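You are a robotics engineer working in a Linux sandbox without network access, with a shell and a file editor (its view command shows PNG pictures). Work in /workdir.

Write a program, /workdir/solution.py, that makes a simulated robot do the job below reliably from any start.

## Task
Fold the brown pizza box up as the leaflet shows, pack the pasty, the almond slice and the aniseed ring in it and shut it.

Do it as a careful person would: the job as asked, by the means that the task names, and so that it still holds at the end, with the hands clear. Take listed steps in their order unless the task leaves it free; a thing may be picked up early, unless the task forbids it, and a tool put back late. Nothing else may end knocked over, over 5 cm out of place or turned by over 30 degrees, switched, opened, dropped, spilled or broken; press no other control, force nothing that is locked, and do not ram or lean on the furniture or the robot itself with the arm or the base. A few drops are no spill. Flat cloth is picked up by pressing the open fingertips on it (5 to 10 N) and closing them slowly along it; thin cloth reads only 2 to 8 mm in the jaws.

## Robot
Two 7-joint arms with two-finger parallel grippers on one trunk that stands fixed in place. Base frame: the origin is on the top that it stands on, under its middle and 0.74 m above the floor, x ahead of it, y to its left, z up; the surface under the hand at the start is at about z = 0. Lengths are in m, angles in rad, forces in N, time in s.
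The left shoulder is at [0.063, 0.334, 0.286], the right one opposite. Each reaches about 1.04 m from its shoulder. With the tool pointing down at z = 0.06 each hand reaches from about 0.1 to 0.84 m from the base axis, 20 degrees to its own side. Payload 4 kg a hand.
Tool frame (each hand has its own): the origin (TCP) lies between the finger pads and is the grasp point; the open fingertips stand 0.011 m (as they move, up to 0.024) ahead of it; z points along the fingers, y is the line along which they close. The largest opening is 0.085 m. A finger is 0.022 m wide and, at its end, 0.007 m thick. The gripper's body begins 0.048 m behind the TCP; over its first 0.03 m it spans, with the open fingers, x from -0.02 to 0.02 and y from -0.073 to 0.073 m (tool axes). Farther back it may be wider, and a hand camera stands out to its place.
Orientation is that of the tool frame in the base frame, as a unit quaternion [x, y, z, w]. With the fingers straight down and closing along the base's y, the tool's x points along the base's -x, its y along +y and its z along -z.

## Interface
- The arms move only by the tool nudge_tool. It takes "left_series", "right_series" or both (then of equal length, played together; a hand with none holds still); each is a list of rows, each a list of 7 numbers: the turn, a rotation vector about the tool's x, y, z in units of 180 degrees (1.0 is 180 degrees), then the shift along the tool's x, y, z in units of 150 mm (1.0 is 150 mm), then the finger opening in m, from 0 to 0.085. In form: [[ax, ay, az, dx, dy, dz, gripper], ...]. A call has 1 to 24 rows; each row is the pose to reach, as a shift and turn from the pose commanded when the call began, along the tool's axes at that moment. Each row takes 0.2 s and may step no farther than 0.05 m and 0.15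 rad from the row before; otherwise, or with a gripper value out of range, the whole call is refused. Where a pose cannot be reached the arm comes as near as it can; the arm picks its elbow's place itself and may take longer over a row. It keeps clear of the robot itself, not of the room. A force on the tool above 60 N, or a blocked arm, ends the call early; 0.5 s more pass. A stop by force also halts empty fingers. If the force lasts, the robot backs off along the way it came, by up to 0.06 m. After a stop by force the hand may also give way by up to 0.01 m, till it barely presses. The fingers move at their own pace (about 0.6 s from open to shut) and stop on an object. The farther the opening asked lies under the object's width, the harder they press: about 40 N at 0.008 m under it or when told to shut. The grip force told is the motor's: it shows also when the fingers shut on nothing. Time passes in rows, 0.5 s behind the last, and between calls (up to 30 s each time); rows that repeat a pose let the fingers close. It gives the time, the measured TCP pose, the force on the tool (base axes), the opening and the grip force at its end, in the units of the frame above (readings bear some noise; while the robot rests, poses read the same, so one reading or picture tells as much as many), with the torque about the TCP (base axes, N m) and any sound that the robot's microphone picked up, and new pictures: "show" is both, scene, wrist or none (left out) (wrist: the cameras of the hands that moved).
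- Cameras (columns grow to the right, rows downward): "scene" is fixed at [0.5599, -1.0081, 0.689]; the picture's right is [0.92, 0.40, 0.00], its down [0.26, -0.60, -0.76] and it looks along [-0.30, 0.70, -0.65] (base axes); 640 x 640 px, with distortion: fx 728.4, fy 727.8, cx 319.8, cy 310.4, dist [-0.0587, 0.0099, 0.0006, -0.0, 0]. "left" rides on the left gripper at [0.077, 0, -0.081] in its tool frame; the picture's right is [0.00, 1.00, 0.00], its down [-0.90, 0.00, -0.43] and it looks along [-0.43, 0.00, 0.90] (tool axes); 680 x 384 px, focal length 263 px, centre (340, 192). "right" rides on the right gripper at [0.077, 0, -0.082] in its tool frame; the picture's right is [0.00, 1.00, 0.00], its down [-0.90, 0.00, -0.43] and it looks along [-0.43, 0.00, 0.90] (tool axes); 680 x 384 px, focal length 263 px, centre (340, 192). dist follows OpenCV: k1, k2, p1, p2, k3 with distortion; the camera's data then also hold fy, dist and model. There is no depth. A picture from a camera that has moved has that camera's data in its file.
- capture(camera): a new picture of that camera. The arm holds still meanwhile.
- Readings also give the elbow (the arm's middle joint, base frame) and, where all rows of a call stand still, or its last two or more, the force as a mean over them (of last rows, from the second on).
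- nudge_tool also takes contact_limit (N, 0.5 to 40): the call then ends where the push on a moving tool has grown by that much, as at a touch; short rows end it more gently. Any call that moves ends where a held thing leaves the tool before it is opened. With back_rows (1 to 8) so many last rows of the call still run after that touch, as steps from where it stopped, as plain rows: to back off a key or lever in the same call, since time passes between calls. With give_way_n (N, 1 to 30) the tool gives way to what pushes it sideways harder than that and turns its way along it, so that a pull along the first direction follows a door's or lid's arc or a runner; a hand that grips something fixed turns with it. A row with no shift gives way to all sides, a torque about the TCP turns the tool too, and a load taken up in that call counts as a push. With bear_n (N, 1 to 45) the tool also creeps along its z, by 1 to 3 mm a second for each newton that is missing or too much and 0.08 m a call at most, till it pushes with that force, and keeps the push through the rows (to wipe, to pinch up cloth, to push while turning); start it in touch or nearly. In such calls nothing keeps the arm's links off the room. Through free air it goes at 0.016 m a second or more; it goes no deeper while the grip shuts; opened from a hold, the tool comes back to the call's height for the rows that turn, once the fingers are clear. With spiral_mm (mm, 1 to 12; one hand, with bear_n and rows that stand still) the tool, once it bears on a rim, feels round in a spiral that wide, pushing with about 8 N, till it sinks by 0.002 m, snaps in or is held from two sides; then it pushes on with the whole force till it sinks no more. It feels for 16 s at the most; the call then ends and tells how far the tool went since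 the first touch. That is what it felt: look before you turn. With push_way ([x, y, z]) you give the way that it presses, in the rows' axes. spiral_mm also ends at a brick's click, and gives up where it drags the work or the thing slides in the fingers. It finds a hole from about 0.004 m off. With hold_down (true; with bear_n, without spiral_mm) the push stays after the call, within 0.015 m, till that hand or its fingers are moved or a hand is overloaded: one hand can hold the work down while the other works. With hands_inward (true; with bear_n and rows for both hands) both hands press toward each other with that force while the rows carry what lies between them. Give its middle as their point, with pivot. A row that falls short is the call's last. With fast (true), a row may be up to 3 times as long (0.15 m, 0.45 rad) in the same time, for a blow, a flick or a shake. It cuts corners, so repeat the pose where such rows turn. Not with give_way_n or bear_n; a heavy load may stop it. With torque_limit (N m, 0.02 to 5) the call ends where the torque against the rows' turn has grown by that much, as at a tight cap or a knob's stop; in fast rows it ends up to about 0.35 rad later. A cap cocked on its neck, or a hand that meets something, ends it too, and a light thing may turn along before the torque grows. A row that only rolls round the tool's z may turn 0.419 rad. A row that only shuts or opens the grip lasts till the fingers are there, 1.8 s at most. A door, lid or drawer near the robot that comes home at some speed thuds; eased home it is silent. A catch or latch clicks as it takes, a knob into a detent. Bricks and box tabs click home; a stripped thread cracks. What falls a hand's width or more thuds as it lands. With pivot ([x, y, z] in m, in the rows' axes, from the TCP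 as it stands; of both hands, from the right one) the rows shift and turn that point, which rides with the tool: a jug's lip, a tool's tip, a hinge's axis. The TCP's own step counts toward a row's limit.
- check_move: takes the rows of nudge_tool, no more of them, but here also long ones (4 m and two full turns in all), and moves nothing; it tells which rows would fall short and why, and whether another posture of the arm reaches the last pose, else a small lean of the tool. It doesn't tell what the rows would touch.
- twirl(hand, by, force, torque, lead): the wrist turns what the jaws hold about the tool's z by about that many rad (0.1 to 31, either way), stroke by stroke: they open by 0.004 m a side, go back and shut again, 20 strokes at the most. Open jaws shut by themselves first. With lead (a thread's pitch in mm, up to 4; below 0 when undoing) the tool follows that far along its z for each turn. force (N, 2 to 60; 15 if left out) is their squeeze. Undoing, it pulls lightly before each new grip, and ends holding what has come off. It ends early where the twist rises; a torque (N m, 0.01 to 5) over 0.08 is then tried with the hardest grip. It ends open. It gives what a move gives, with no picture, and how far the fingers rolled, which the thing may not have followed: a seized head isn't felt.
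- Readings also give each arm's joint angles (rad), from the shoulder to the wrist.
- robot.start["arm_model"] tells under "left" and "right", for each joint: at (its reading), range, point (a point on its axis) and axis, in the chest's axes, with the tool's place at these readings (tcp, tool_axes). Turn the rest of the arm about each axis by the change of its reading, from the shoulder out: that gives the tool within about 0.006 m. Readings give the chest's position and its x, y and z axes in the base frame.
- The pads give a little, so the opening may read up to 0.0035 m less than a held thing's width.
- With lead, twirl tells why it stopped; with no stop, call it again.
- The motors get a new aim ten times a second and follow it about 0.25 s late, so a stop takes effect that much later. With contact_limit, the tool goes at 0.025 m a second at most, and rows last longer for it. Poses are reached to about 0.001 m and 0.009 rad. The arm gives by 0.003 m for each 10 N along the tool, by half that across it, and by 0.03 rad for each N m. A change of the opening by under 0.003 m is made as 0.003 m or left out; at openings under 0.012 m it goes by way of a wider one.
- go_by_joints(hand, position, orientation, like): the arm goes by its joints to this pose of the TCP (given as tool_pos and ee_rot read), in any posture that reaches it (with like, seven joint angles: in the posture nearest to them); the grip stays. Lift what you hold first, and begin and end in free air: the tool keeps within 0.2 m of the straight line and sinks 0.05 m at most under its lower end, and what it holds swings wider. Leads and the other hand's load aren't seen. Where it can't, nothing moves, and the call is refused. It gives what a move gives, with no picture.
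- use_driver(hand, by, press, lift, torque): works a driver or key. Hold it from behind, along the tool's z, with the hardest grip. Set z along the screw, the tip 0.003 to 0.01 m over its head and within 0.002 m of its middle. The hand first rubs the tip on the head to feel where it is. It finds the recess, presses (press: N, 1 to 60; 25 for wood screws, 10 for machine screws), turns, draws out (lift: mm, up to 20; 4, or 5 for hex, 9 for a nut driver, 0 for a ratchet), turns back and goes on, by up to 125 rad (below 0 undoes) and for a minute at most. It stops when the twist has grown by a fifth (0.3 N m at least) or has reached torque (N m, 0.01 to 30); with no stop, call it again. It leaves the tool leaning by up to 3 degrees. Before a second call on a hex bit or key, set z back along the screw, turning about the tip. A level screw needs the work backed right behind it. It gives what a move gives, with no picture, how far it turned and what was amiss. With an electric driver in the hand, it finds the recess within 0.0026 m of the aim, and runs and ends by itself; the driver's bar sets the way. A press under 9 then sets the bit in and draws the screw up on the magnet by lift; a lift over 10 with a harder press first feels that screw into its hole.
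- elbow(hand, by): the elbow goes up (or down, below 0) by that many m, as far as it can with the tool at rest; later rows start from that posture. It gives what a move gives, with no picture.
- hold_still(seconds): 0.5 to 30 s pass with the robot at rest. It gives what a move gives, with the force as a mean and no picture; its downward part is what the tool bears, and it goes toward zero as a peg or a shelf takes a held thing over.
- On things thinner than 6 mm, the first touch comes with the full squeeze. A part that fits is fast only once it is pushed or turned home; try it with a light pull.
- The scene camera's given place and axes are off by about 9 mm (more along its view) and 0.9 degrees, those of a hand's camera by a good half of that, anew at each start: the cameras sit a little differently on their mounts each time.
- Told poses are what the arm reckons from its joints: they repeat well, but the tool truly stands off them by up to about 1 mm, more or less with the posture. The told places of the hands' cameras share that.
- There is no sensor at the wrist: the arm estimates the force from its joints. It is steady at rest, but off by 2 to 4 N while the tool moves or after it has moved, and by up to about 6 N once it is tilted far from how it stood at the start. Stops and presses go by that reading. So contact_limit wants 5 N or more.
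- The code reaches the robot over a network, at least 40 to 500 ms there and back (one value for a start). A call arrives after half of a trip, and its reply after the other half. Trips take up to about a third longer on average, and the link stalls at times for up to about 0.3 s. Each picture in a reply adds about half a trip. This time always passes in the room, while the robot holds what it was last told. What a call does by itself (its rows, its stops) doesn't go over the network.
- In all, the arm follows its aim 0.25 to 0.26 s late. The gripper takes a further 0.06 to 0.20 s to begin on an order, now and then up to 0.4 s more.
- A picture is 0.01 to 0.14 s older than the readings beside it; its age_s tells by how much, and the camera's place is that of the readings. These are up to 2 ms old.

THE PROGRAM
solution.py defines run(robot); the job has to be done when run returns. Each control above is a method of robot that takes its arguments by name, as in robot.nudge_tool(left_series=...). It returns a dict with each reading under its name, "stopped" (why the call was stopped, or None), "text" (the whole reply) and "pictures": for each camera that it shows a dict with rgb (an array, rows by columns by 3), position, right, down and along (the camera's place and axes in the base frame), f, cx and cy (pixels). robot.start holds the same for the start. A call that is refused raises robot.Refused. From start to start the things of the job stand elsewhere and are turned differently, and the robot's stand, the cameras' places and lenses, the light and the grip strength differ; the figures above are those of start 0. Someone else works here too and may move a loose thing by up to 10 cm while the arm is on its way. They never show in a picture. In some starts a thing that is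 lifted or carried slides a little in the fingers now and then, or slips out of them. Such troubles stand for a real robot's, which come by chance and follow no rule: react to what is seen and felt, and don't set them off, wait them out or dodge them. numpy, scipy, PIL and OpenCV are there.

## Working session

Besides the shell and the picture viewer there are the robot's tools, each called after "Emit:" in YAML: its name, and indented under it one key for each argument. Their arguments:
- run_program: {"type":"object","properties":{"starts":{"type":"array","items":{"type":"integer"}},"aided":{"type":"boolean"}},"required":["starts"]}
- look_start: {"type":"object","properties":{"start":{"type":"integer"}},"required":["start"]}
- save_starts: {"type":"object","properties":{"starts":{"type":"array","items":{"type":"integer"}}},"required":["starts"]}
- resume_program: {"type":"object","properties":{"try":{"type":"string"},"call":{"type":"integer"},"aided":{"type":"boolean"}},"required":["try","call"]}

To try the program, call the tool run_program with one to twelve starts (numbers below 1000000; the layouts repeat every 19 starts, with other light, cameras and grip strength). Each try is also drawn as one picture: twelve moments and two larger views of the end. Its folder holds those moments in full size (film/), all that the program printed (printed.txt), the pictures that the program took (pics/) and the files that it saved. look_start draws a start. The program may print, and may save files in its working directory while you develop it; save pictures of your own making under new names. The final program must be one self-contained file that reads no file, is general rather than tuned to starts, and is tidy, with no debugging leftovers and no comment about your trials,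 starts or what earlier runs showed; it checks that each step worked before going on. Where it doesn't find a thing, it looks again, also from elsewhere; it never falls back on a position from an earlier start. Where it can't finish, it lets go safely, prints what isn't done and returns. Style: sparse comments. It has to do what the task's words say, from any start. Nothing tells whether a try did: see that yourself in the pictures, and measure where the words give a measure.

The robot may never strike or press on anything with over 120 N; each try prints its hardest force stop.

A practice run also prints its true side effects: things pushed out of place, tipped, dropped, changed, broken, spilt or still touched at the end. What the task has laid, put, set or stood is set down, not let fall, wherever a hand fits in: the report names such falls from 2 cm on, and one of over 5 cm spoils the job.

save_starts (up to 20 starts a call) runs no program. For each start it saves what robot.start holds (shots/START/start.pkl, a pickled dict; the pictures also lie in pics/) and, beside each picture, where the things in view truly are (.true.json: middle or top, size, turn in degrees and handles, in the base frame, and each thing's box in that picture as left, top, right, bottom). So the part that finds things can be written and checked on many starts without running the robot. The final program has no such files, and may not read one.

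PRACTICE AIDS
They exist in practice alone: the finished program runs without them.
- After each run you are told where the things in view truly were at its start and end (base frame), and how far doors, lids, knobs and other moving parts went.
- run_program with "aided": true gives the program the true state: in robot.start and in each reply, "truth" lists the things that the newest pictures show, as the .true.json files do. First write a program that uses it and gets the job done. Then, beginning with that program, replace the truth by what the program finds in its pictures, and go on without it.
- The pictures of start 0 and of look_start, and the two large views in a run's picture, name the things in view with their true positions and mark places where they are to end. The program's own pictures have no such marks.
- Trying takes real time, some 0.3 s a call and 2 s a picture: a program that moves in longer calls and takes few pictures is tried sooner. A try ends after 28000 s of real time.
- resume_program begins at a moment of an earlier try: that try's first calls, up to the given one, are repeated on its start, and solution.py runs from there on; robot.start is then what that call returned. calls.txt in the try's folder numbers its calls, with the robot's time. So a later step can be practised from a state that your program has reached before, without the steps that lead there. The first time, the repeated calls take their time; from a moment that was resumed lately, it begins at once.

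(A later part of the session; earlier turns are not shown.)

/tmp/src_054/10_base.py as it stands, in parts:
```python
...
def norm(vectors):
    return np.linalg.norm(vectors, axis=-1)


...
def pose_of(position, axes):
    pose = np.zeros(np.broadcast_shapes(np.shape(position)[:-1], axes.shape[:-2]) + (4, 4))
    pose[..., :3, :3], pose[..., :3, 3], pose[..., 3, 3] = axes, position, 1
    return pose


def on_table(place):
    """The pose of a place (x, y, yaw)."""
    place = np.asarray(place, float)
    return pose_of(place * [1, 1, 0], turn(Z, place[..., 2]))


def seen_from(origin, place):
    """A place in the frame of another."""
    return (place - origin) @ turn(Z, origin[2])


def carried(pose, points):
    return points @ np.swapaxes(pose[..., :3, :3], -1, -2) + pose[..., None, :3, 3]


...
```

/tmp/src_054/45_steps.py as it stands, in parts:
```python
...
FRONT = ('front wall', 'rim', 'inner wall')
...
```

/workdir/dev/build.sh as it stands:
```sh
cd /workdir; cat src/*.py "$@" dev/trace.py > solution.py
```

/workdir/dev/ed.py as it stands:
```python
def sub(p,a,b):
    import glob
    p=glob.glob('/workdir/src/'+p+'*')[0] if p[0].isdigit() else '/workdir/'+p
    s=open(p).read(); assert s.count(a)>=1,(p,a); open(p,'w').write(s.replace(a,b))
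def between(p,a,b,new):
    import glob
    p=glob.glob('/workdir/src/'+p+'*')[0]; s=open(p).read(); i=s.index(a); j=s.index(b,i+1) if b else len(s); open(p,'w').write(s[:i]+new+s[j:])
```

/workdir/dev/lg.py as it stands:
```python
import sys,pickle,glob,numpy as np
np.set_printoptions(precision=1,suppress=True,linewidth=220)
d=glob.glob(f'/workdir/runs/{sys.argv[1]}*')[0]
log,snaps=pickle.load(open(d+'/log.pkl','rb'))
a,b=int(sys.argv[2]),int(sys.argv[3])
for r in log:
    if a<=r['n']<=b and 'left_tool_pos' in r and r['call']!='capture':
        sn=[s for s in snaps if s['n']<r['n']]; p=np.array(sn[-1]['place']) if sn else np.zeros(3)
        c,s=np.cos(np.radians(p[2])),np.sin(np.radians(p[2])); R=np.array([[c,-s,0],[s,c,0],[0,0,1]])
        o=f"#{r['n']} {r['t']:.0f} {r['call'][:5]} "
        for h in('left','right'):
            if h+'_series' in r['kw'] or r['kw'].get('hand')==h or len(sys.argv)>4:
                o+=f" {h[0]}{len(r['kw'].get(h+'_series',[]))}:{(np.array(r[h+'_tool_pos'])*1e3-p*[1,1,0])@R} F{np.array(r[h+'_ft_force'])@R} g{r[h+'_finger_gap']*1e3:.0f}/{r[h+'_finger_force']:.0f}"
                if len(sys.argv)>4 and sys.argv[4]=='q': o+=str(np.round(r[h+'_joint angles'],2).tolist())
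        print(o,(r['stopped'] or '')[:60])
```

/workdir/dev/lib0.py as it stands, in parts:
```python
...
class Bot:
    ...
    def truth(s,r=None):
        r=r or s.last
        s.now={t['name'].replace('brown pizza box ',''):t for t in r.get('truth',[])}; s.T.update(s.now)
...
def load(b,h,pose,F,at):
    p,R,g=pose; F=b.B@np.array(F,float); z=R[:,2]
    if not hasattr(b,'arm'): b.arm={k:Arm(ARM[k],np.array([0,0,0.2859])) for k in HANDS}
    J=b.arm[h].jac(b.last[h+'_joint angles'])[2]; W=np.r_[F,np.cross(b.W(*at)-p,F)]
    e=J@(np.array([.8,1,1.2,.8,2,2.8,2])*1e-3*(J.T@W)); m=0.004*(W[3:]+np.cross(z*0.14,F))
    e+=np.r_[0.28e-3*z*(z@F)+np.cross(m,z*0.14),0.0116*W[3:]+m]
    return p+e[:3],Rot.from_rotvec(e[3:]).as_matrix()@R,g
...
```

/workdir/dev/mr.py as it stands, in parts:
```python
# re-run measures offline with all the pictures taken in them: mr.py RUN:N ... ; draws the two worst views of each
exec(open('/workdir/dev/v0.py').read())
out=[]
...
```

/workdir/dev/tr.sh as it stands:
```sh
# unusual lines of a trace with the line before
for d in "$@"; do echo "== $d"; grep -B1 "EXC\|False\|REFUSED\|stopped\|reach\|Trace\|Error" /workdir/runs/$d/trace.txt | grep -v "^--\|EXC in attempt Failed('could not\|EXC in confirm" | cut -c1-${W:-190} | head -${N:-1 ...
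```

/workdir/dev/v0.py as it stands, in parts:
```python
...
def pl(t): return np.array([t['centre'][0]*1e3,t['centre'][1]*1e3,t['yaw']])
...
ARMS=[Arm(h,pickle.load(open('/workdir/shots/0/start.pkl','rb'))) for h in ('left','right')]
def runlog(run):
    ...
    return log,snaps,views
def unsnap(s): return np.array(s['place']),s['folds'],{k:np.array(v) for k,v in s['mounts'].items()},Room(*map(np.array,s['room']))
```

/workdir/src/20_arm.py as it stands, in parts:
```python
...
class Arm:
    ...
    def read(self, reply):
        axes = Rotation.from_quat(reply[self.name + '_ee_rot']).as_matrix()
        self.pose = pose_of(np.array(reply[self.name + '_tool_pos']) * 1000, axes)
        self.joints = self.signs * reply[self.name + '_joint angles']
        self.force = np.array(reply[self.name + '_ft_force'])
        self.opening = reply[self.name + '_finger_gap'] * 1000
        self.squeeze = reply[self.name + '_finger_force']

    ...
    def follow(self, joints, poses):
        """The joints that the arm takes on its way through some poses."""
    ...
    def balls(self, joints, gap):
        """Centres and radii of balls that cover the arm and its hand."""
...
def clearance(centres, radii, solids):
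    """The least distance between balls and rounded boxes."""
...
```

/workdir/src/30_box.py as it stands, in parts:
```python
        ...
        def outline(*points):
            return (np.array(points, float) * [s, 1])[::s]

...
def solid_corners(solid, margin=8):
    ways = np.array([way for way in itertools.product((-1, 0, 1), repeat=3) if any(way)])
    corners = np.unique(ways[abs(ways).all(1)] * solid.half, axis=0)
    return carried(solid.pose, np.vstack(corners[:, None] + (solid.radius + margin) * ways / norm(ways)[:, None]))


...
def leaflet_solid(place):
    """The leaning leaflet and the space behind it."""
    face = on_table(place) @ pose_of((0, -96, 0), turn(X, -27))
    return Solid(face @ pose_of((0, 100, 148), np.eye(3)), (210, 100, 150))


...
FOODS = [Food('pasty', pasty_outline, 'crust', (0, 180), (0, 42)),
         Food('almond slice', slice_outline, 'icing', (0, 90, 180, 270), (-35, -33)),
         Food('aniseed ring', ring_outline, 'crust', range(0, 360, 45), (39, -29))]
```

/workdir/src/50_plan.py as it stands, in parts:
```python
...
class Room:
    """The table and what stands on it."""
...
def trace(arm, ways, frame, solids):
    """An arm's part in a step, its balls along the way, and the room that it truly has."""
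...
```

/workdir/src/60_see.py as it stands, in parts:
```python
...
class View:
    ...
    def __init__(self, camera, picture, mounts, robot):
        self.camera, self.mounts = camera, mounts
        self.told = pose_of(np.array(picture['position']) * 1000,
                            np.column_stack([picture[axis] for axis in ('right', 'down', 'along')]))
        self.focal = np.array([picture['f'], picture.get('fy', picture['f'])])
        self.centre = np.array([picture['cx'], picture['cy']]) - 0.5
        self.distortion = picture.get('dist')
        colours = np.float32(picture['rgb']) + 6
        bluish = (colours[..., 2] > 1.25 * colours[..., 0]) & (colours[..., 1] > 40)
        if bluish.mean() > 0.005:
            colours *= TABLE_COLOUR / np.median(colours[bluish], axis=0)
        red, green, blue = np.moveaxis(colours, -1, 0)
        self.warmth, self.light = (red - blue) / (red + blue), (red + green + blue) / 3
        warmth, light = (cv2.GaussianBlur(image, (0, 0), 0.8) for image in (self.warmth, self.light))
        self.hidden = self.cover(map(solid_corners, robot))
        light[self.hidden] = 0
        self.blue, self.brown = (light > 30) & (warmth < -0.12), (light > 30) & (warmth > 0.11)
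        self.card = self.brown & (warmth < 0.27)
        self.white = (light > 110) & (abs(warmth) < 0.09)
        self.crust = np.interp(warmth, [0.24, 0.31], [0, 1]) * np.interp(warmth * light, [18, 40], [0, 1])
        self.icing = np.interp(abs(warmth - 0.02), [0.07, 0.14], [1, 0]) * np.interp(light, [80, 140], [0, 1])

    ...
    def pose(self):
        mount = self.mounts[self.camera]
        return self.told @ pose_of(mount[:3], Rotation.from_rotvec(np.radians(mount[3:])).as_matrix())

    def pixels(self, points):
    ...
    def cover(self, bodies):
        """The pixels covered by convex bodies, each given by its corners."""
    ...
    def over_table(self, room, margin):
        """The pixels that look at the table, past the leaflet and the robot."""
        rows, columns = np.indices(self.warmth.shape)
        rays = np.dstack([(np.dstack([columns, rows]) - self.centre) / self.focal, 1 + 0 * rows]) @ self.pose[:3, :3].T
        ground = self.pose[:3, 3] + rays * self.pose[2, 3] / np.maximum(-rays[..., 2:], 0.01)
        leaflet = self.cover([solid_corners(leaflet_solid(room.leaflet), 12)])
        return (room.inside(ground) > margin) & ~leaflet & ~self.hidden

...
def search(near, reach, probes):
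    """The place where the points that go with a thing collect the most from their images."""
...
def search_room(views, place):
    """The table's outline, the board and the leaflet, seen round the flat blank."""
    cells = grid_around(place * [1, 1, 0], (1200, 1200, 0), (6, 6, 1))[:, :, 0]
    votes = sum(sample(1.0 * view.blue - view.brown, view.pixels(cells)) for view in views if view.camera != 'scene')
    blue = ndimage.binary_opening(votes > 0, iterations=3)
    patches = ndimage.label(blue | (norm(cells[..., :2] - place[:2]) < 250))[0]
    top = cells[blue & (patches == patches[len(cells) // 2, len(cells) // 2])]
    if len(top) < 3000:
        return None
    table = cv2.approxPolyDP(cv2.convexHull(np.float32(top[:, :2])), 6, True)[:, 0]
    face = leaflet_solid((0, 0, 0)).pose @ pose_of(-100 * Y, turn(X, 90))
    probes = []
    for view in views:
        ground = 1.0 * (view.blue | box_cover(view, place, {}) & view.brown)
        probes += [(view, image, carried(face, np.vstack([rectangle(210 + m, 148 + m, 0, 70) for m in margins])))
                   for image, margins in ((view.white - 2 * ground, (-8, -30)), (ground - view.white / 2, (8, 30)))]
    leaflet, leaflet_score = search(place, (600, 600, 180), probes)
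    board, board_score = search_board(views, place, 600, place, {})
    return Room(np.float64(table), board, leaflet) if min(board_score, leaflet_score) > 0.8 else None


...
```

View /tmp/o.png

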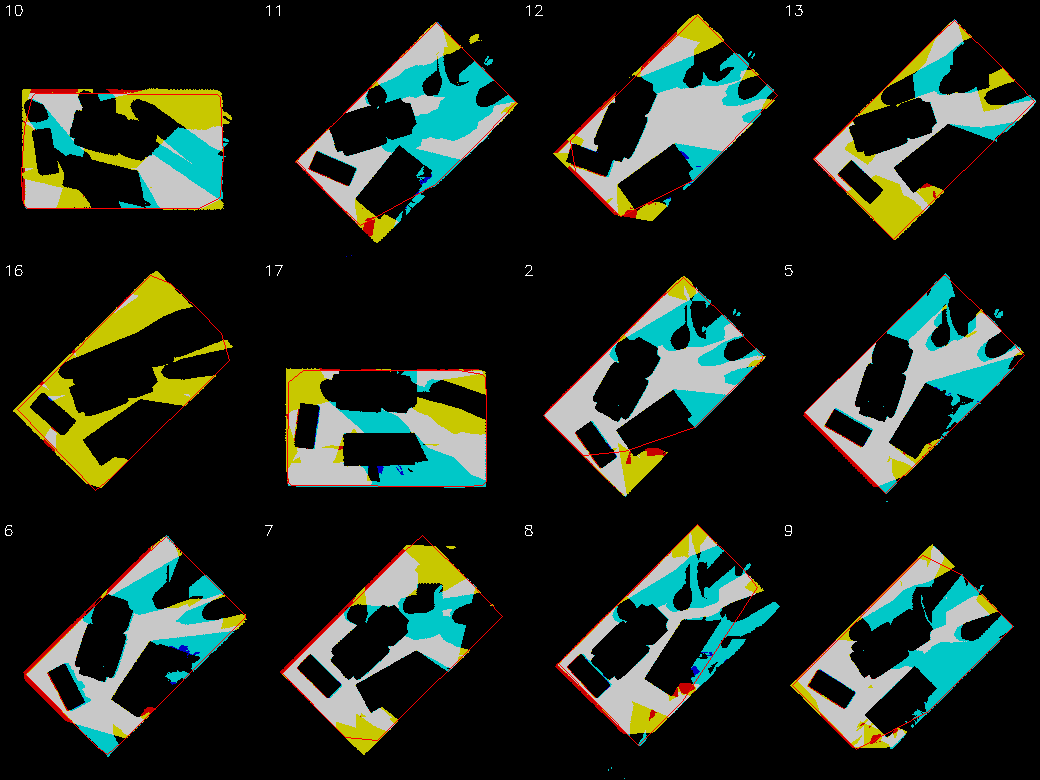

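```bash
cd /workdir; cat > /tmp/e.py <<'E'
exec(open('/workdir/dev/ed.py').read())
sub('60','table = cv2.approxPolyDP(cv2.convexHull(np.float32(top[:, :2])), 6, True)[:, 0]','table = cv2.boxPoints(cv2.minAreaRect(np.float32(top[:, :2])))')
sub('dev/v0.py',"Room(*map(np.array,s['room']))","Room(np.float64(cv2.boxPoints(cv2.minAreaRect(np.float32(s['room'][0])))),*map(np.array,s['room'][1:]))")
E
python /tmp/e.py; cat > dev/fall.py <<'E'
# food scores (true / best false) in all recorded food looks
exec(open('/workdir/dev/v0.py').read())
np.set_printoptions(precision=2)
def crust(v,k):
    w,l=(cv2.GaussianBlur(i,(0,0),.8) for i in (v.warmth,v.light))
    return [v.crust,np.interp(w,[.24,.31],[0,1])*np.interp(w*l,[14,28],[0,1])][k]
for run in sys.argv[1:]:
    log,snaps,rv=runlog(run); n0=[s['n'] for s in snaps if s['tag']=='pack']
    if not n0: continue
    caps=[l for l in log if l['call']=='capture']; R={}
    for i,c in enumerate(caps):
        if c['n']<=n0[0] or log[c['n']-2]['call']=='capture' or c['n']<len(log) and log[c['n']]['call']=='capture': continue
        place,folds,M,room=unsnap([s for s in snaps if s['n']<=c['n']][-1]); v=rv(i,i+1,M)[0]; close=v.pose[2,3]<250
        for f in FOODS:
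            if f.name not in v.truth: continue
            t=pl(v.truth[f.name]); lev=12 if v.truth[f.name]['centre'][2]>.018 else 3; px=v.pixels(np.r_[t[:2],20])
            if close and abs(px-(340,230)).max()>45 or (abs(px-(340,170))>(250,140)).any() or len(R.get((f.name[:3],close),[]))>3: continue
            row=[]
            for k in (0,1):
                image=((crust(v,k) if f.colour=='crust' else v.icing)-.5)*v.over_table(room,-25)
                pr=lambda image:[(v,s*image,f.outline(-s*m)+lev*Z) for s in (1,-1) for m in (2,7)]
                p,sc=search((*t[:2],0),(20,20,180),pr(image)); image[v.cover([carried(on_table(t),f.outline(6)+lev*Z)])]=-.5
                row+=[-sc,search((*t[:2],0),(40,40,180) if close else (150,150,180),pr(image))[1],norm((p-t)[:2])]
            R.setdefault((f.name[:3],close),[]).append(row)
    print(run[4:],*[f"{k[0]}{'C' if k[1] else ''}:"+'{:.2f}/{:.2f} {:.0f}>{:.2f}/{:.2f} {:.0f} |'.format(*abs(np.max(r,0))) for k,r in sorted(R.items())],flush=True)
E
export OMP_NUM_THREADS=1; (timeout 560 python dev/fall.py 053_start3 054_start2 054_start5 054_start6 054_start7 054_start8 > /tmp/d0.txt 2>&1 &); timeout 560 python dev/fall.py 054_start9 054_start10 054_start11 054_start12 054_start13 054_start16; sleep 15; cat /tmp/d0.txt
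```

```text
start9
start10 alm:0.00/0.40 27>0.00/0.40 27 | almC:0.00/0.33 27>0.00/0.33 27 | ani:0.00/0.17 27>0.00/0.17 27 | aniC:0.00/0.42 27>0.00/0.41 27 | pas:0.00/0.60 29>0.00/0.60 29 | pasC:0.00/0.42 27>0.00/0.42 27 |
start11 alm:1.90/0.46 1>1.90/0.46 1 | almC:1.46/0.58 4>1.46/0.58 4 | ani:1.75/0.80 2>1.32/0.94 2 | aniC:1.41/0.35 5>1.51/0.36 4 | pas:1.53/0.67 3>1.51/0.71 2 | pasC:1.33/0.31 6>1.72/0.38 5 |
start12 alm:0.00/0.35 27>0.00/0.35 27 | almC:0.00/0.35 27>0.00/0.35 27 | ani:0.00/0.17 27>0.00/0.17 27 | aniC:0.00/0.17 27>0.00/0.17 27 | pas:0.00/0.46 27>0.00/0.45 27 | pasC:0.00/0.42 27>0.00/0.42 27 |
start13 alm:0.00/0.66 29>0.00/0.66 29 | almC:0.00/0.38 27>0.00/0.38 27 | ani:0.00/0.42 27>0.00/0.42 27 | aniC:0.06/0.41 28>0.06/0.39 28 | pas:0.00/0.66 29>0.00/0.66 29 | pasC:0.17/0.52 23>0.17/0.46 25 |
start16 alm:0.00/0.35 27>0.00/0.35 27 | almC:0.00/0.35 27>0.00/0.35 27 | ani:0.00/0.17 27>0.00/0.17 27 | aniC:0.00/0.17 27>0.00/0.17 27 | pas:0.00/0.42 27>0.00/0.42 27 | pasC:0.00/0.42 27>0.00/0.42 27 |
start3 alm:1.89/0.46 2>1.89/0.46 2 | almC:1.38/0.55 5>1.38/0.55 5 | ani:1.49/0.81 4>1.30/0.93 5 | aniC:1.53/0.32 1>1.46/0.25 3 | pas:1.64/0.65 4>1.63/0.68 5 | pasC:0.91/0.44 2>1.47/0.44 2 |
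start2 alm:1.98/0.49 2>1.98/0.49 2 | ani:1.82/1.02 3>1.49/0.95 3 | pas:1.36/0.62 5>1.10/0.99 9 |
start5 alm:0.71/0.61 1>0.71/0.61 1 | almC:0.37/0.50 23>0.37/0.50 23 | ani:1.77/0.80 2>1.42/0.79 2 | aniC:0.72/0.29 1>0.88/0.28 2 | pas:0.45/0.65 24>0.51/0.65 20 | pasC:0.70/0.60 18>0.77/0.59 18 |
start6 alm:1.94/0.46 2>1.94/0.46 2 | almC:1.42/0.52 2>1.42/0.52 2 | ani:1.78/0.83 2>1.43/0.88 4 | aniC:1.08/0.56 1>1.58/0.55 2 | pas:1.66/0.89 3>1.41/0.90 5 | pasC:1.57/0.42 1>1.78/0.50 1 |
start7 alm:1.95/0.53 1>1.95/0.53 1 | almC:1.64/0.30 5>1.64/0.30 5 | ani:1.55/0.85 1>1.39/0.95 2 | aniC:1.36/0.52 14>1.34/0.52 13 | pas:0.13/1.01 26>0.32/1.07 9 | pasC:1.62/0.46 4>1.70/0.70 1 |
```

```bash
cd /workdir; cat > /tmp/e.py <<'E'
exec(open('/workdir/dev/ed.py').read())
sub('60','''        self.hidden = self.cover(map(solid_corners, robot))
''','''        self.hidden = self.cover(solid_corners(solid) for solid in robot
                                 if clearance(self.told[None, :3, 3], 0, [solid]) > 0)
''')
sub('dev/fall.py','[14,28],[0,1])][k]','[14,32],[0,1])][k]')
E
python /tmp/e.py; export OMP_NUM_THREADS=1; (timeout 560 python dev/fall.py 053_start3 054_start2 054_start5 054_start6 054_start7 054_start8 > /tmp/d0.txt 2>&1 &); timeout 560 python dev/fall.py 054_start9 054_start10 054_start11 054_start12 054_start13 054_start16; sleep 45; cat /tmp/d0.txt; ls runs/054_start9/pics | wc -l;  grep -c capture runs/054_start9/calls.txt
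```

```text
start9
start10 alm:1.82/0.53 2>1.82/0.53 2 | almC:1.51/0.62 2>1.51/0.62 2 | ani:1.63/0.40 2>1.52/0.40 4 | aniC:1.33/0.40 3>1.47/0.40 3 | pas:1.48/0.94 2>1.74/0.92 3 | pasC:1.20/0.46 3>1.55/0.51 4 |
start11 alm:1.90/0.46 1>1.90/0.46 1 | almC:1.46/0.58 4>1.46/0.58 4 | ani:1.75/0.80 2>1.47/0.91 2 | aniC:1.41/0.35 5>1.54/0.35 4 | pas:1.53/0.67 3>1.58/0.71 4 | pasC:1.33/0.31 6>1.68/0.36 5 |
start12 alm:1.79/0.48 2>1.79/0.48 2 | almC:1.41/0.54 1>1.41/0.54 1 | ani:1.60/0.92 2>1.65/0.90 2 | aniC:1.51/0.34 2>1.55/0.23 2 | pas:1.71/0.94 3>1.46/0.96 3 | pasC:1.75/0.47 3>1.74/0.55 3 |
start13 alm:1.47/0.47 6>1.47/0.47 6 | almC:1.32/0.39 4>1.32/0.39 4 | ani:1.48/0.82 2>1.47/0.88 2 | aniC:1.55/0.42 1>1.63/0.41 1 | pas:1.55/0.64 3>1.63/0.69 3 | pasC:1.27/0.45 1>1.68/0.51 1 |
start16 alm:1.68/0.51 2>1.68/0.51 2 | almC:1.50/0.41 3>1.50/0.41 3 | ani:1.46/0.81 2>1.39/0.89 2 | aniC:1.45/0.31 4>1.51/0.31 4 | pas:1.65/0.65 3>1.61/0.70 4 | pasC:1.51/0.43 2>1.63/0.60 1 |
start3 alm:1.89/0.47 2>1.89/0.47 2 | almC:1.38/0.55 5>1.38/0.55 5 | ani:1.49/0.81 4>1.42/0.89 4 | aniC:1.53/0.37 1>1.48/0.40 3 | pas:1.64/0.65 4>1.68/0.68 4 | pasC:1.07/0.47 2>1.48/0.54 2 |
start2 alm:1.98/0.49 2>1.98/0.49 2 | ani:1.82/1.02 3>1.60/0.93 3 | pas:1.36/0.62 5>1.10/1.03 7 |
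start5 alm:1.87/0.47 1>1.87/0.47 1 | almC:1.38/0.58 3>1.38/0.58 3 | ani:1.77/0.85 2>1.53/0.93 2 | aniC:1.48/0.35 1>1.56/0.38 2 | pas:1.60/0.62 4>1.65/0.60 4 | pasC:1.69/0.39 1>1.77/0.45 3 |
start6 alm:1.94/0.46 2>1.94/0.46 2 | almC:1.42/0.52 2>1.42/0.52 2 | ani:1.78/0.83 2>1.53/0.85 2 | aniC:1.08/0.56 1>1.50/0.55 1 | pas:1.66/0.89 3>1.47/0.90 3 | pasC:1.57/0.42 1>1.76/0.42 1 |
start7 alm:1.95/0.53 1>1.95/0.53 1 | almC:1.64/0.30 5>1.64/0.30 5 | ani:1.55/0.85 1>1.52/0.91 2 | aniC:1.36/0.52 14>1.37/0.51 13 | pas:0.13/1.01 26>0.16/1.07 10 | pasC:1.62/0.46 4>1.70/0.63 1 |
start8 alm:1.91/0.47 2>1.91/0.47 2 | almC:1.39/0.45 3>1.39/0.45 3 | ani:1.53/0.79 1>1.51/0.87 1 | aniC:1.53/0.35 2>1.76/0.35 2 | pas:1.63/0.62 2>1.64/0.68 2 | pasC:1.27/0.44 3>1.73/0.56 1 |
 1 |
380
187
```

```bash
cd /workdir; grep -h REFUSED runs/054*/trace.txt | cut -c1-220; N=24 W=190 sh dev/tr.sh 054_start17; sed -n '/PACK/,/False/p' runs/054_start7/trace.txt | cut -c1-200; cat > /tmp/a.py <<'E'
import pickle,glob
for r in sorted(glob.glob('/workdir/runs/054*')):
    log,snaps=pickle.load(open(r+'/log.pkl','rb'))
    for name in ('leaflet','baking board'):
        last=None
        for l in log:
            t=l['truth'].get(name)
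            if t:
                c=(t['centre'],t.get('yaw'))
                if last and c!=last: print(r[-7:],name,seen,l['n'],l['call'],last,c)
                last=c; seen=l['n']
E
python /tmp/a.py; cp /tmp/a.py dev/moved.py
```

```text
#220 510s REFUSED go_by_joints it found no way there; nothing moved
== 054_start17
#201 484s STEP roll in the front wall r:at[   0. -178.] tilt12@-90 cam0 l:at[ 0. 50.] tilt38@90 cam180 g21.6 g21.1
#221 517s     False [254.2 304.3 325.6] err[ 0.5 -1.4  0.1] fw=54(51)
#226 522s STEP roll in the front wall r:at[   0. -178.] tilt14@90 cam0 l:at[-12.  43.] tilt38@120 cam120 g36.7 g36.7
#247 564s     False [253.6 304.4 325.6] err[ 0.1 -1.4 -0.1] fw=47(44)
#253 569s STEP roll in the front wall r:at[   0. -178.] tilt17@54 cam-2 l:at[-12.  43.] tilt38@120 cam120 g35.5 g35.5
#274 606s     False [252.2 305.  325.6] err[-1.3 -1.  -0.2] fw=48(45)
#280 611s STEP roll in the front wall r:at[   0. -178.] tilt17@54 cam178 l:at[ 0. 50.] tilt38@90 cam90 g36.7 g36.7
#301 657s     False [254.  305.3 325.6] err[ 0.5 -0.7 -0.1] fw=44
#307 662s STEP roll in the front wall r:at[   0. -178.] tilt14@90 cam180 l:at[ 0. 50.] tilt38@90 cam90 g36.7 g36.7
#328 695s     False [253.  305.4 325.6] err[-0.5 -0.6 -0.2] fw=46(44)
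#373 895s PACK
#373 895s   look right 290 pas[ 369. -622.  -43.]e[-0.8 -0.6] alm[ 427. -562.  136.]e[-0.8 -0.8] ani[ 469. -525.  110.]e[ 0.5 -0.7] pas[ 367. -618.  -46.]e[-2.8  2.8]
#391 947s    grip 35.2 3.5
#397 960s   look right 290 pas[ 280. -344.   67.]e[-1.2 -1.6]
#401 966s   look right 290 alm[ 428. -562.  -44.]e[-0.4 -0.6] ani[ 469. -524. -193.]e[-0.1 -0.2] alm[ 423. -562.  136.]e[-5.1 -1.1]
#418 1009s    grip 68.2 3.2
#424 1023s   look right 290 alm[ 215. -291. -113.]e[-0.7 -0.5]
#427 1027s   look right 290 ani[ 468. -525.  163.]e[-0.5 -1.2]
#430 1033s SLIDE
#443 1076s     pre [ 374.3 -390.   666.5] err[-2.1 -1.1  0.2] bw=42(45) lid=33(29) rw=49 lw=50
#443 1076s     [ 374.3 -390.   666.5] err[-2.1 -1.1  0.2]  ani[ 470. -525. -118.]e[ 1.  -0.7]
#454 1106s    grip 51.6 3.3
#459 1116s   look right 290 ani[ 374. -441.  164.]e[-1.2 -0.6]
#462 1120s     False [ 374.3 -390.   666.5] err[-2.2 -1.2  0.1] bw=42(45) lid=33(29) rw=49 lw=50
start10 leaflet 427 428 nudge_tool ([0.454, 0.055, 0.133], -103.0) ([0.451, 0.094, 0.133], -109.0)
```

```bash
cd /workdir; grep -B2 -A2 REFUSED runs/054*/trace.txt | cut -c6-200; sed -n '/PACK/,/ring has/p' runs/054_start10/trace.txt | cut -c1-130; python dev/lg.py 054_start10 424 431 a | cut -c1-170; python dev/lg.py 054_start17 209 217 a | cut -c1-190; sed -n '12,22p' runs/054_start17/trace.txt | cut -c1-170; grep -h "roll in" runs/054*/trace.txt | grep -v EXC | awk '{print $10,$11,$12,$(NF-1),$NF}' | tr '\n' '|'; cat dev/x4.py dev/resume.py
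```

```text
054_start9/trace.txt-#219 510s     True [ 175.8 -140.2   57.6] err[ 0.8 -1.2 -0.1] 
054_start9/trace.txt-#219 510s SLIDE
054_start9/trace.txt:#220 510s REFUSED go_by_joints it found no way there; nothing moved
054_start9/trace.txt-#235 562s     [ 251.6 -364.9   15.5] err[ 0.9 -0.7 -0.2] 
054_start9/trace.txt-#235 562s STEP lift the lid off the table l:at[-35. 342.] tilt5@90 cam180 r:at[22. 25.] tilt38@30 cam30 [-0.1 10N] [0.5 10N] [0.1 11N]
#398 816s PACK
#398 816s   look right 290 alm[ 291. -279.  100.]e[-1.3 -0.6] ani[ 207. -292.  186.]e[-0.9 -0.8]
#402 835s   look left 290
#406 845s   look right 290 pas[ 373. -267.   98.]e[-0.9 -1.2] pas[ 374. -263.   98.]e[-0.5  3.2]
#426 892s    grip 34.5 4.7
#432 907s   look left 290 pas[274. 291. -28.]e[-0. -0.]
#436 917s   look right 290 alm[ 290. -279.   98.]e[-2.1 -0.9] ani[ 206. -292. -161.]e[-1.7 -1.2] alm[ 292. -276.  -81.]e[-0.1  1.6
#456 963s    grip 35.8 4.2
#462 977s   look left 290 alm[208. 243. -28.]e[0.4 0.9]
#466 986s   look right 290 ani[ 207. -292. -188.]e[-1.1 -0.9]
#475 1009s   EXC in carry Failed('the aniseed ring has moved')
#424 889 nudge  l0:[-33.6 253.7 370. ] F[-0.6  0.6  0.6] g85/0 r5:[ 346.8 -396.8   37.8] F[ 1.  -1.  -0.9] g36/2 
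#425 890 nudge  l0:[-33.6 253.7 370. ] F[-0.6  0.6  0.5] g85/0 r5:[ 346.8 -396.8   37.8] F[ 1.  -1.  -0.9] g36/3 
#426 892 nudge  l0:[-33.5 253.6 370. ] F[-0.7  0.5  0.6] g85/0 r5:[ 346.8 -396.8   37.9] F[ 0.9 -1.  -1. ] g36/5 
#427 894 nudge  l0:[-33.5 253.6 370. ] F[-0.6  0.6  0.6] g85/0 r3:[ 347.9 -400.4   74. ] F[1.4 0.1 1. ] g36/4 
#428 899 nudge  l0:[-33.6 253.7 370. ] F[-0.8  0.5  0.5] g85/0 r24:[  -0.6 -189.6   73.6] F[ 0.3 -1.2  1.2] g36/4 
#429 903 nudge  l0:[-33.5 253.6 370. ] F[-0.7  0.5  0.8] g85/0 r14:[ 0.5 43.  73.5] F[ 1.5 -2.5 -1. ] g36/4 
#430 904 nudge  l0:[-33.6 253.7 370. ] F[-0.7  0.5  0.6] g85/0 r3:[ 0.1 43.2 30.6] F[ 1.6 -0.9  1. ] g36/4 
#431 906 nudge  l0:[-33.6 253.7 370. ] F[-0.7  0.4  0.7] g85/0 r1:[ 0.2 42.9 29.8] F[ 2.  -2.7  0. ] g46/0 
#211 498 nudge  l5:[-0.1 59.  23.3] F[ 0.2 -1.8 27.5] g0/19 r0:[  -0.5 -189.5   97.2] F[-0.5 -0.2 -1. ] g0/17 
#212 504 nudge  l0:[-0.1 59.  23.3] F[ 0.5 -2.  27.2] g0/18 r24:[ -0.  -83.2  55. ] F[-0.2 -1.6  4.6] g34/1 
#213 510 nudge  l0:[-0.1 59.  23.3] F[ 0.6 -2.  27.1] g0/19 r24:[ -0.4 -81.5  33.6] F[0.5 0.1 2.8] g22/22 
#214 513 nudge  l0:[ 0.  58.9 23.3] F[ 0.7 -2.1 27.1] g0/18 r11:[ -0.3 -81.7  33.6] F[ 0.9 -0.4  3. ] g21/21 
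#215 514 nudge  l1:[-0.1 59.  24.2] F[ 2.2 -3.1  1.9] g0/18 r1:[ -0.5 -81.9  34. ] F[ 1.2 -4.4 -0.7] g20/18 
#216 515 nudge  l0:[-0.1 59.  24.2] F[ 2.1 -3.2  1.8] g0/19 r1:[ -0.6 -81.1  35. ] F[ 0.6 -0.5  0.6] g33/1 
#217 516 nudge  l0:[-0.1 59.4 24.2] F[ 1.6 -2.4  1.9] g0/18 r3:[ -0.2 -82.   99. ] F[ 0.7 -0.6 -3. ] g32/0 
#134 340s STEP turn in the left front ear r:at[-136. -121.] tilt0@-180 cam90 l:at[22. 25.] tilt38@30 cam30 f2
#150 372s     True [315.2 366.  391.5] err[ 0.2 -1.   0.1] lfe=86(84)
#150 372s SLIDE
#164 420s     [255.3 306.5 325.5] err[ 0.  -1.3 -0. ] 
#164 420s STEP turn in the left back ear l:at[-135.  113.] tilt25@90 cam180 r:at[25.  0.] tilt20@-0 cam90 f4
#182 451s     True [254.9 307.2 325.6] err[-0.3 -0.5  0.1] lbe=86
#182 451s STEP fold up the front wall r:at[   0. -182.] tilt5@-90 cam0 l:at[ 0. 50.] tilt38@90 cam180 [-0.9 7N] [2.3 14N] [0.7 16N]
#201 484s     True [256.  306.4 325.3] err[ 0.8 -1.8 -0.2] fw=33(38)
#201 484s STEP roll in the front wall r:at[   0. -178.] tilt12@-90 cam0 l:at[ 0. 50.] tilt38@90 cam180 g21.6 g21.1
#221 517s     False [254.2 304.3 325.6] err[ 0.5 -1.4  0.1] fw=54(51)
#221 517s   EXC in attempt Failed('could not roll in the front wall')
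0. -178.] tilt12@-90 g9.2 g9.2|0. -178.] tilt12@-90 g9.2 g9.2|0. -178.] tilt12@-90 g9.2 g9.2|0. -178.] tilt12@-90 g9.3 g9.3|0. -178.] tilt16@-50 tilt20@60 cam60|0. -178.] tilt12@-90 g21.6 g21.1|0. -178.] tilt14@90 g36.7 g36.7|0. -178.] tilt17@54 g35.5 g35.5|0. -178.] tilt17@54 g36.7 g36.7|0. -178.] tilt14@90 g36.7 g36.7|0. -178.] tilt12@-90 g9.1 g9.1|0. -178.] tilt12@-90 g9.2 g9.2|0. -178.] tilt12@-90 tilt38@60 cam-120|0. -178.] tilt12@-90 g9.2 g9.2|0. -178.] tilt12@-90 g9.1 g9.1|0. -178.] tilt12@-90 g9.4 g9.4|_WATCH=('front wall','rim','inner wall')
class Done(Exception): pass
def run(robot):
    job=restore(robot); rig=job.rig; n=[0]; play=rig.play; ft=rig.feel_through; cut=[1]
    job.attempt(*job.choose(FOLDING[2:]))
    def feel(arm,ways,frame):
        def slow(tracks,frame=np.eye(4),**k):
            for w in tracks[arm]:
                play({arm:[w]},frame); n[0]+=1
                if n[0]>6 and n[0]%2: show(job,arm,f'{w.at[1:]}')
        n[0]=0
        if cut: cut.pop(); ways=ways[:25]+ways[-1:]
        rig.play=slow
        try: ft(arm,ways,frame)
        finally: rig.play=play
    rig.feel_through=feel
    job.fold(FOLDING[3:5])
# resume.py RUN CALL xfile : builds solution.py with restore(robot)->job at that call
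exec(open('/workdir/dev/v0.py').read())
import os
log,snaps,_=runlog(sys.argv[1]); n=int(sys.argv[2]); s=[s for s in snaps if s['n']<=n][-1]
d=glob.glob(f'/workdir/runs/{sys.argv[1]}*')[0]; st=pickle.load(open(f"/workdir/shots/{int(d.split('start')[-1])%19}/start.pkl",'rb'))
arms=[Arm(h,st) for h in('left','right')]
for l in log:
    if l['n']>n or l['call']=='capture': continue
    last=l
    for a in arms:
        a.read(l); k=l['kw']
        if 'aims' in l: a.aim,a.gap=l['aims'][a.name]; continue
        if l['call']=='go_by_joints' and k['hand']==a.name: a.aim=pose_of(np.array(k['position'])*1e3,Rotation.from_quat(k['orientation']).as_matrix())
        if a.name+'_series' in k: r=np.array(k[a.name+'_series'][-1]); a.aim=a.aim@pose_of(r[3:6]*150,Rotation.from_rotvec(r[:3]*np.pi).as_matrix()); a.gap=r[6]*1e3
        if l['stopped']: a.aim=a.pose
J=lambda x: json.loads(json.dumps(x,default=lambda o:o.tolist()))
left=[x for x in snaps if x['n']<=n and 'left' in x][-1]['left']
state=J(dict({k:s[k] for k in('place','folds','mounts','room','clicks','tag')},left=left,n=n,aims={a.name:(a.aim,a.gap) for a in arms},start={k:v for k,v in last.items() if k.startswith(('left_','right_','chest'))}|{'arm_model':st['arm_model']}))
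open('/tmp/restore.py','w').write(f'''

_S={state!r}
def restore(robot):
    robot.start=_S['start']; robot.n=_S['n']; job=Job(robot); job.place=np.array(_S['place']); job.folds|=_S['folds']; job.room=Room(*map(np.array,_S['room']))
    job.rig.mounts.update({{k:np.array(v) for k,v in _S['mounts'].items()}}); job.rig.clicks=_S['clicks']
    for a in job.arms: a.aim,a.gap=np.array(_S['aims'][a.name][0]),_S['aims'][a.name][1]
    robot.say('RESUME'); return job
def rest_of(job,groups):
    L=[x for x in _S['left'] if 'lead' not in x[0] and 'shut' not in x[0]]; g=[list(x) for x in groups[len(groups)-len(L):]]; g[0]=[m for m in g[0] if m(job.folds).name in L[0]]; return g
def show(job,arm,tag=''):
    s=job.rig.robot; R=job.frame[:3,:3]
    s.say(tag,(arm.pose[:3,3]+tip_length(arm.opening)*arm.pose[:3,2]-job.frame[:3,3])@R,'F',arm.force@R,f'g{{arm.opening:.1f}}/{{arm.squeeze:.0f}}',' '.join(f"{{_SH[k]}}={{t['now']:.0f}}" for k,t in s.truth.items() if k in _WATCH and t['n']==s.n))
''')
os.system('sh /workdir/dev/build.sh /tmp/restore.py '+' '.join(sys.argv[3:]))
```

```bash
cd /workdir; cat > /tmp/a.py <<'E'
exec(open('/workdir/dev/v0.py').read())
np.set_printoptions(precision=1)
for run in ('054_start17','054_start2','054_start9','054_start16'):
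    log,snaps,rv=runlog(run)
    for n in [int(l.split()[0][1:]) for l in open(f'/workdir/runs/{run}/trace.txt') if 'STEP roll' in l][:2]:
        s=[s for s in snaps if s['n']>n and s['tag']=='measured'][0]; print(run,n,[round(s['folds'][k]) for k in FRONT],s['true'][0] is not None and seen_from(s['true'][0],np.array(s['place']))); last=0
        for l in log:
            if n<=l['n']<n+19:
                a=[l['truth'].get(k,{}).get('now') for k in (*FRONT,'right front ear','left front ear','right side','left side')]
                if a!=last and l['call']=='nudge_tool': print('  ',l['n'],a); last=a
log,snaps,rv=runlog('054_start10'); place,folds,M,room=unsnap([s for s in snaps if s['n']<=427][-1]); L={l['n']:l for l in log}; arm=ARMS[1]; arm.read(L[427]); aim=L[427]['aims']['right'][0]
P=[aim@pose_of(np.array(r[3:6])*150,Rotation.from_rotvec(np.array(r[:3])*np.pi).as_matrix()) for r in L[428]['kw']['right_series']]
J=arm.follow(arm.joints,P); c,r=arm.balls(J,36); print(room.leaflet,J[-1],arm.signs*L[428]['right_joint angles'])
for lf in (room.leaflet,(454,55,-103)):
    C=clearance(c[:,:,None],r[:,None],[leaflet_solid(lf)]); print(C.min(1).round(),C.argmin(1))
E
OMP_NUM_THREADS=1 python /tmp/a.py
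```

```text
054_start17 201 [32, 26, 5] [  1.3  -1.3 360. ]
   202 [38.0, 9.9, 11.6, 83.9, 83.8, 88.3, 85.7]
   212 [90.7, 77.6, 25.7, 90.6, 93.0, 88.2, 87.7]
   213 [88.2, 94.6, 63.1, 89.4, 89.4, 90.0, 90.3]
   214 [88.3, 93.0, 65.4, 89.4, 89.4, 90.0, 90.3]
   215 [88.2, 90.1, 69.8, 89.4, 89.4, 90.0, 90.3]
   216 [87.3, 89.1, 58.6, 89.3, 89.3, 90.0, 90.3]
   217 [51.3, 53.9, 36.6, 86.7, 86.9, 90.0, 90.3]
054_start17 226 [52, 54, 39] [  0.9  -1.4 360.1]
   227 [51.3, 53.9, 36.6, 86.7, 86.9, 90.0, 90.3]
   237 [35.5, 76.0, 48.4, 84.7, 85.1, 89.8, 90.1]
   238 [54.6, 75.0, 46.9, 87.5, 87.5, 90.7, 90.8]
   239 [54.4, 75.0, 47.0, 87.5, 87.5, 90.7, 90.8]
   240 [54.3, 75.0, 47.0, 87.5, 87.5, 90.7, 90.8]
   241 [53.5, 75.0, 47.1, 87.4, 87.5, 90.7, 90.8]
   242 [39.3, 76.7, 49.3, 86.4, 86.4, 90.8, 90.8]
   243 [43.7, 53.8, 36.6, 86.7, 86.7, 90.7, 90.7]
054_start2 168 [36, 14, 7] [ -0.5  -0.8 360.1]
   169 [38.3, 8.1, 12.5, 83.3, 84.2, 87.2, 86.3]
   179 [90.7, 74.9, 28.9, 91.7, 92.9, 87.8, 87.4]
   180 [90.1, 71.7, 108.6, 89.6, 89.6, 90.0, 90.1]
   181 [90.1, 72.1, 108.1, 89.6, 89.6, 90.0, 90.1]
   182 [89.5, 74.2, 104.4, 89.5, 89.5, 90.0, 90.1]
   183 [89.5, 74.4, 104.1, 89.5, 89.5, 90.0, 90.1]
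054_start9 186 [35, 16, 5] [-0.1 -0.5 -0.1]
   187 [37.6, 10.4, 9.1, 83.3, 84.2, 87.9, 85.9]
   197 [90.7, 79.6, 22.3, 90.5, 93.4, 88.3, 87.8]
   198 [90.0, 71.4, 108.8, 89.5, 89.5, 90.0, 90.2]
   199 [90.0, 71.5, 108.7, 89.5, 89.5, 90.0, 90.2]
   200 [89.5, 74.1, 104.4, 89.5, 89.5, 89.9, 90.2]
   201 [89.5, 74.4, 104.1, 89.5, 89.5, 89.9, 90.2]
054_start16 177 [37, 13, 7] [ 0.3 -0.5  0.1]
   178 [38.4, 10.3, 10.1, 84.3, 85.0, 88.5, 85.8]
   188 [90.7, 76.3, 24.3, 90.0, 94.2, 88.1, 87.3]
   189 [89.9, 71.0, 109.2, 89.5, 89.5, 90.0, 90.4]
   190 [89.9, 71.5, 108.7, 89.5, 89.5, 90.0, 90.4]
   191 [89.9, 71.9, 108.4, 89.5, 89.5, 90.0, 90.4]
   192 [89.5, 74.0, 104.5, 89.5, 89.5, 90.0, 90.4]
   193 [89.5, 74.3, 104.3, 89.5, 89.5, 90.0, 90.4]
[ 451.    54.4 -103.6] [ 1.7  0.7 -0.5  1.9  0.5  0.7  0.7] [ 1.7  0.6 -0.5  1.9  0.5  0.7  0.7]
[ 19.  14.  16.  18.  22.  27.  20.  16.  14.  21.  31.  42.  53.  64.  75.  86.  97. 109. 116. 124. 131. 139. 148. 156.] [ 3  3  3 19 19 18 18 18 14 14 14 14 14 14 14 14 14 14  3  3  3  3  3  3]
[ 22.  19.  20.  23.  27.  28.  22.  19.  18.  25.  36.  47.  57.  68.  79.  90. 101. 112. 119. 126. 134. 142. 150. 159.] [ 3  3  3 19 19 18 18 14 14 14 14 14 14 14 14 14 14  3  3  3  3  3  3  3]
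```

```bash
cd /workdir; cat > /tmp/a.py <<'E'
exec(open('/workdir/dev/v0.py').read())
np.set_printoptions(precision=1)
for run in sorted(glob.glob('/workdir/runs/05[34]*')):
    run=run.split('/')[-1]; log,snaps,rv=runlog(run)
    for n in [int(l.split()[0][1:]) for l in open(f'/workdir/runs/{run}/trace.txt') if 'STEP roll' in l][:1]:
        s=[s for s in snaps if s['n']>n and s['tag']=='measured'][0]; F=np.linalg.inv(on_table(s['true'][0]))
        L=[l for l in log if n<=l['n']<n+19 and len(l['kw'].get('right_series',[]))==24][1]; l=[l for l in log if l['n']==L['n']+1][0]
        print(run[4:],[round(s['folds'][k]) for k in FRONT],(F@l['aims']['right'][0])[1:3,3],(F@[*np.array(l['right_tool_pos'])*1e3,1])[1:3],F[:3,:3]@l['right_ft_force'],L['right_finger_gap'],l['right_finger_force'],l['left_finger_force'],l['left_ft_force'][2])
E
OMP_NUM_THREADS=1 python /tmp/a.py; cat dev/lg.py
```

```text
start3 [31, 16, 19] [-86.1  29.5] [-88.5  31.5] [-0.2 -4.7  0.7] 0.0092 28.0 21.4 30.5
start5 [34, 15, 13] [-87.2  29.5] [-88.6  31.5] [-1.2 -3.   2.8] 0.0092 30.9 24.8 31.8
import sys,pickle,glob,numpy as np
np.set_printoptions(precision=1,suppress=True,linewidth=220)
d=glob.glob(f'/workdir/runs/{sys.argv[1]}*')[0]
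log,snaps=pickle.load(open(d+'/log.pkl','rb'))
a,b=int(sys.argv[2]),int(sys.argv[3])
for r in log:
    if a<=r['n']<=b and 'left_tool_pos' in r and r['call']!='capture':
        sn=[s for s in snaps if s['n']<r['n']]; p=np.array(sn[-1]['place']) if sn else np.zeros(3)
        c,s=np.cos(np.radians(p[2])),np.sin(np.radians(p[2])); R=np.array([[c,-s,0],[s,c,0],[0,0,1]])
        o=f"#{r['n']} {r['t']:.0f} {r['call'][:5]} "
        for h in('left','right'):
            if h+'_series' in r['kw'] or r['kw'].get('hand')==h or len(sys.argv)>4:
                o+=f" {h[0]}{len(r['kw'].get(h+'_series',[]))}:{(np.array(r[h+'_tool_pos'])*1e3-p*[1,1,0])@R} F{np.array(r[h+'_ft_force'])@R} g{r[h+'_finger_gap']*1e3:.0f}/{r[h+'_finger_force']:.0f}"
                if len(sys.argv)>4 and sys.argv[4]=='q': o+=str(np.round(r[h+'_joint angles'],2).tolist())
        print(o,(r['stopped'] or '')[:60])Traceback (most recent call last):
  File "/tmp/a.py", line 7, in <module>
    L=[l for l in log if n<=l['n']<n+19 and len(l['kw'].get('right_series',[]))==24][1]; l=[l for l in log if l['n']==L['n']+1][0]
      ~~~~~~~~~~~~~~~~~~~~~~~~~~~~~~~~~~~~~~~~~~~~~~~~~~~~~~~~~~~~~~~~~~~~~~~~~~~~~~^^^
IndexError: list index out of range
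```

```bash
cd /workdir; cat > /tmp/a.py <<'E'
exec(open('/workdir/dev/v0.py').read())
np.set_printoptions(precision=1)
for run in sorted(glob.glob('/workdir/runs/05[34]*')):
    run=run.split('/')[-1]; log,snaps,rv=runlog(run)
    for n,h in [(int(l.split()[0][1:]),l.split()[8][0]) for l in open(f'/workdir/runs/{run}/trace.txt') if 'STEP roll' in l][:1]:
        h,o=('right','left')[::1 if h=='r' else -1]
        s=[s for s in snaps if s['n']>n and s['tag']=='measured'][0]; F=np.linalg.inv(on_table(s['true'][0] if s['true'][0] is not None else s['place']))
        l=[l for l in log if n+10<l['n']<n+19 and h+'_series' in l['kw'] and l['kw'][h+'_series'][-1][-1]==0][0]
        print(run[4:],h[0],[round(s['folds'][k]) for k in FRONT],(F@l['aims'][h][0])[1:3,3],(F@[*np.array(l[h+'_tool_pos'])*1e3,1])[1:3],F[:3,:3]@l[h+'_ft_force'],l[h+'_finger_gap'],l[h+'_finger_force'],l[o+'_finger_force'],l[o+'_ft_force'][2])
E
OMP_NUM_THREADS=1 python /tmp/a.py
```

```text
start3 r [31, 16, 19] [-86.1  29.5] [-88.5  31.6] [-0.3 -4.5  2.7] 0.0092 27.5 21.5 30.4
start5 r [34, 15, 13] [-87.2  29.5] [-88.6  31.7] [-1.  -2.8  2.9] 0.0092 31.6 24.8 31.5
start10 l [35, 18, 9] [-87.   29.5] [-88.3  29.2] [ 2.5 -2.   2.5] 0.0092 19.3 15.9 34.0
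start11 r [36, 10, 10] [-85.8  29.5] [-88.5  31.3] [ 0.9 -3.9  4.1] 0.0092 25.5 17.2 29.6
start12 r [37, -1, 27] [-86.9  29.5] [-88.5  30.9] [-0.9 -1.   3.9] 0.0092 17.8 19.5 33.2
start13 r [35, 25, 2] [-86.6  29.5] [-88.3  31.3] [-1.2  0.4  5.2] 0.0093 30.3 25.0 29.1
start16 r [37, 13, 7] [-87.9  33.1] [-87.9  33.1] [-0.9  0.3  2.1] 0.0093 36.6 26.7 -0.2
start17 r [32, 26, 5] [-86.8  29.5] [-82.7  33.6] [0.5 0.1 2.8] 0.0216 22.3 18.6 27.1
start2 r [36, 14, 7] [-86.3  29.5] [-88.4  31.1] [-0.4 -4.3  6.1] 0.0091 26.0 34.0 26.6
start5 r [34, 27, 1] [-86.7  29.5] [-88.6  31.9] [ 0.3 -3.3  6.8] 0.0092 28.5 25.1 31.2
start6 r [35, 9, 19] [-78.5  40.7] [-78.5  40.7] [-1.  -0.8 -0.2] 0.0252 2.8 22.6 2.1
start7 l [38, 11, 9] [-86.4  29.5] [-88.3  32.2] [ 0.8 -6.5  8.3] 0.0092 21.0 27.1 34.4
start8 r [36, 25, 2] [-87.6  29.5] [-88.4  32.7] [ 0.6 -0.9  4.4] 0.0091 41.7 31.8 30.6
start9 l [35, 16, 5] [-86.   29.5] [-88.3  33.3] [-0.9 -3.2  5.4] 0.0094 20.2 31.3 29.0
```

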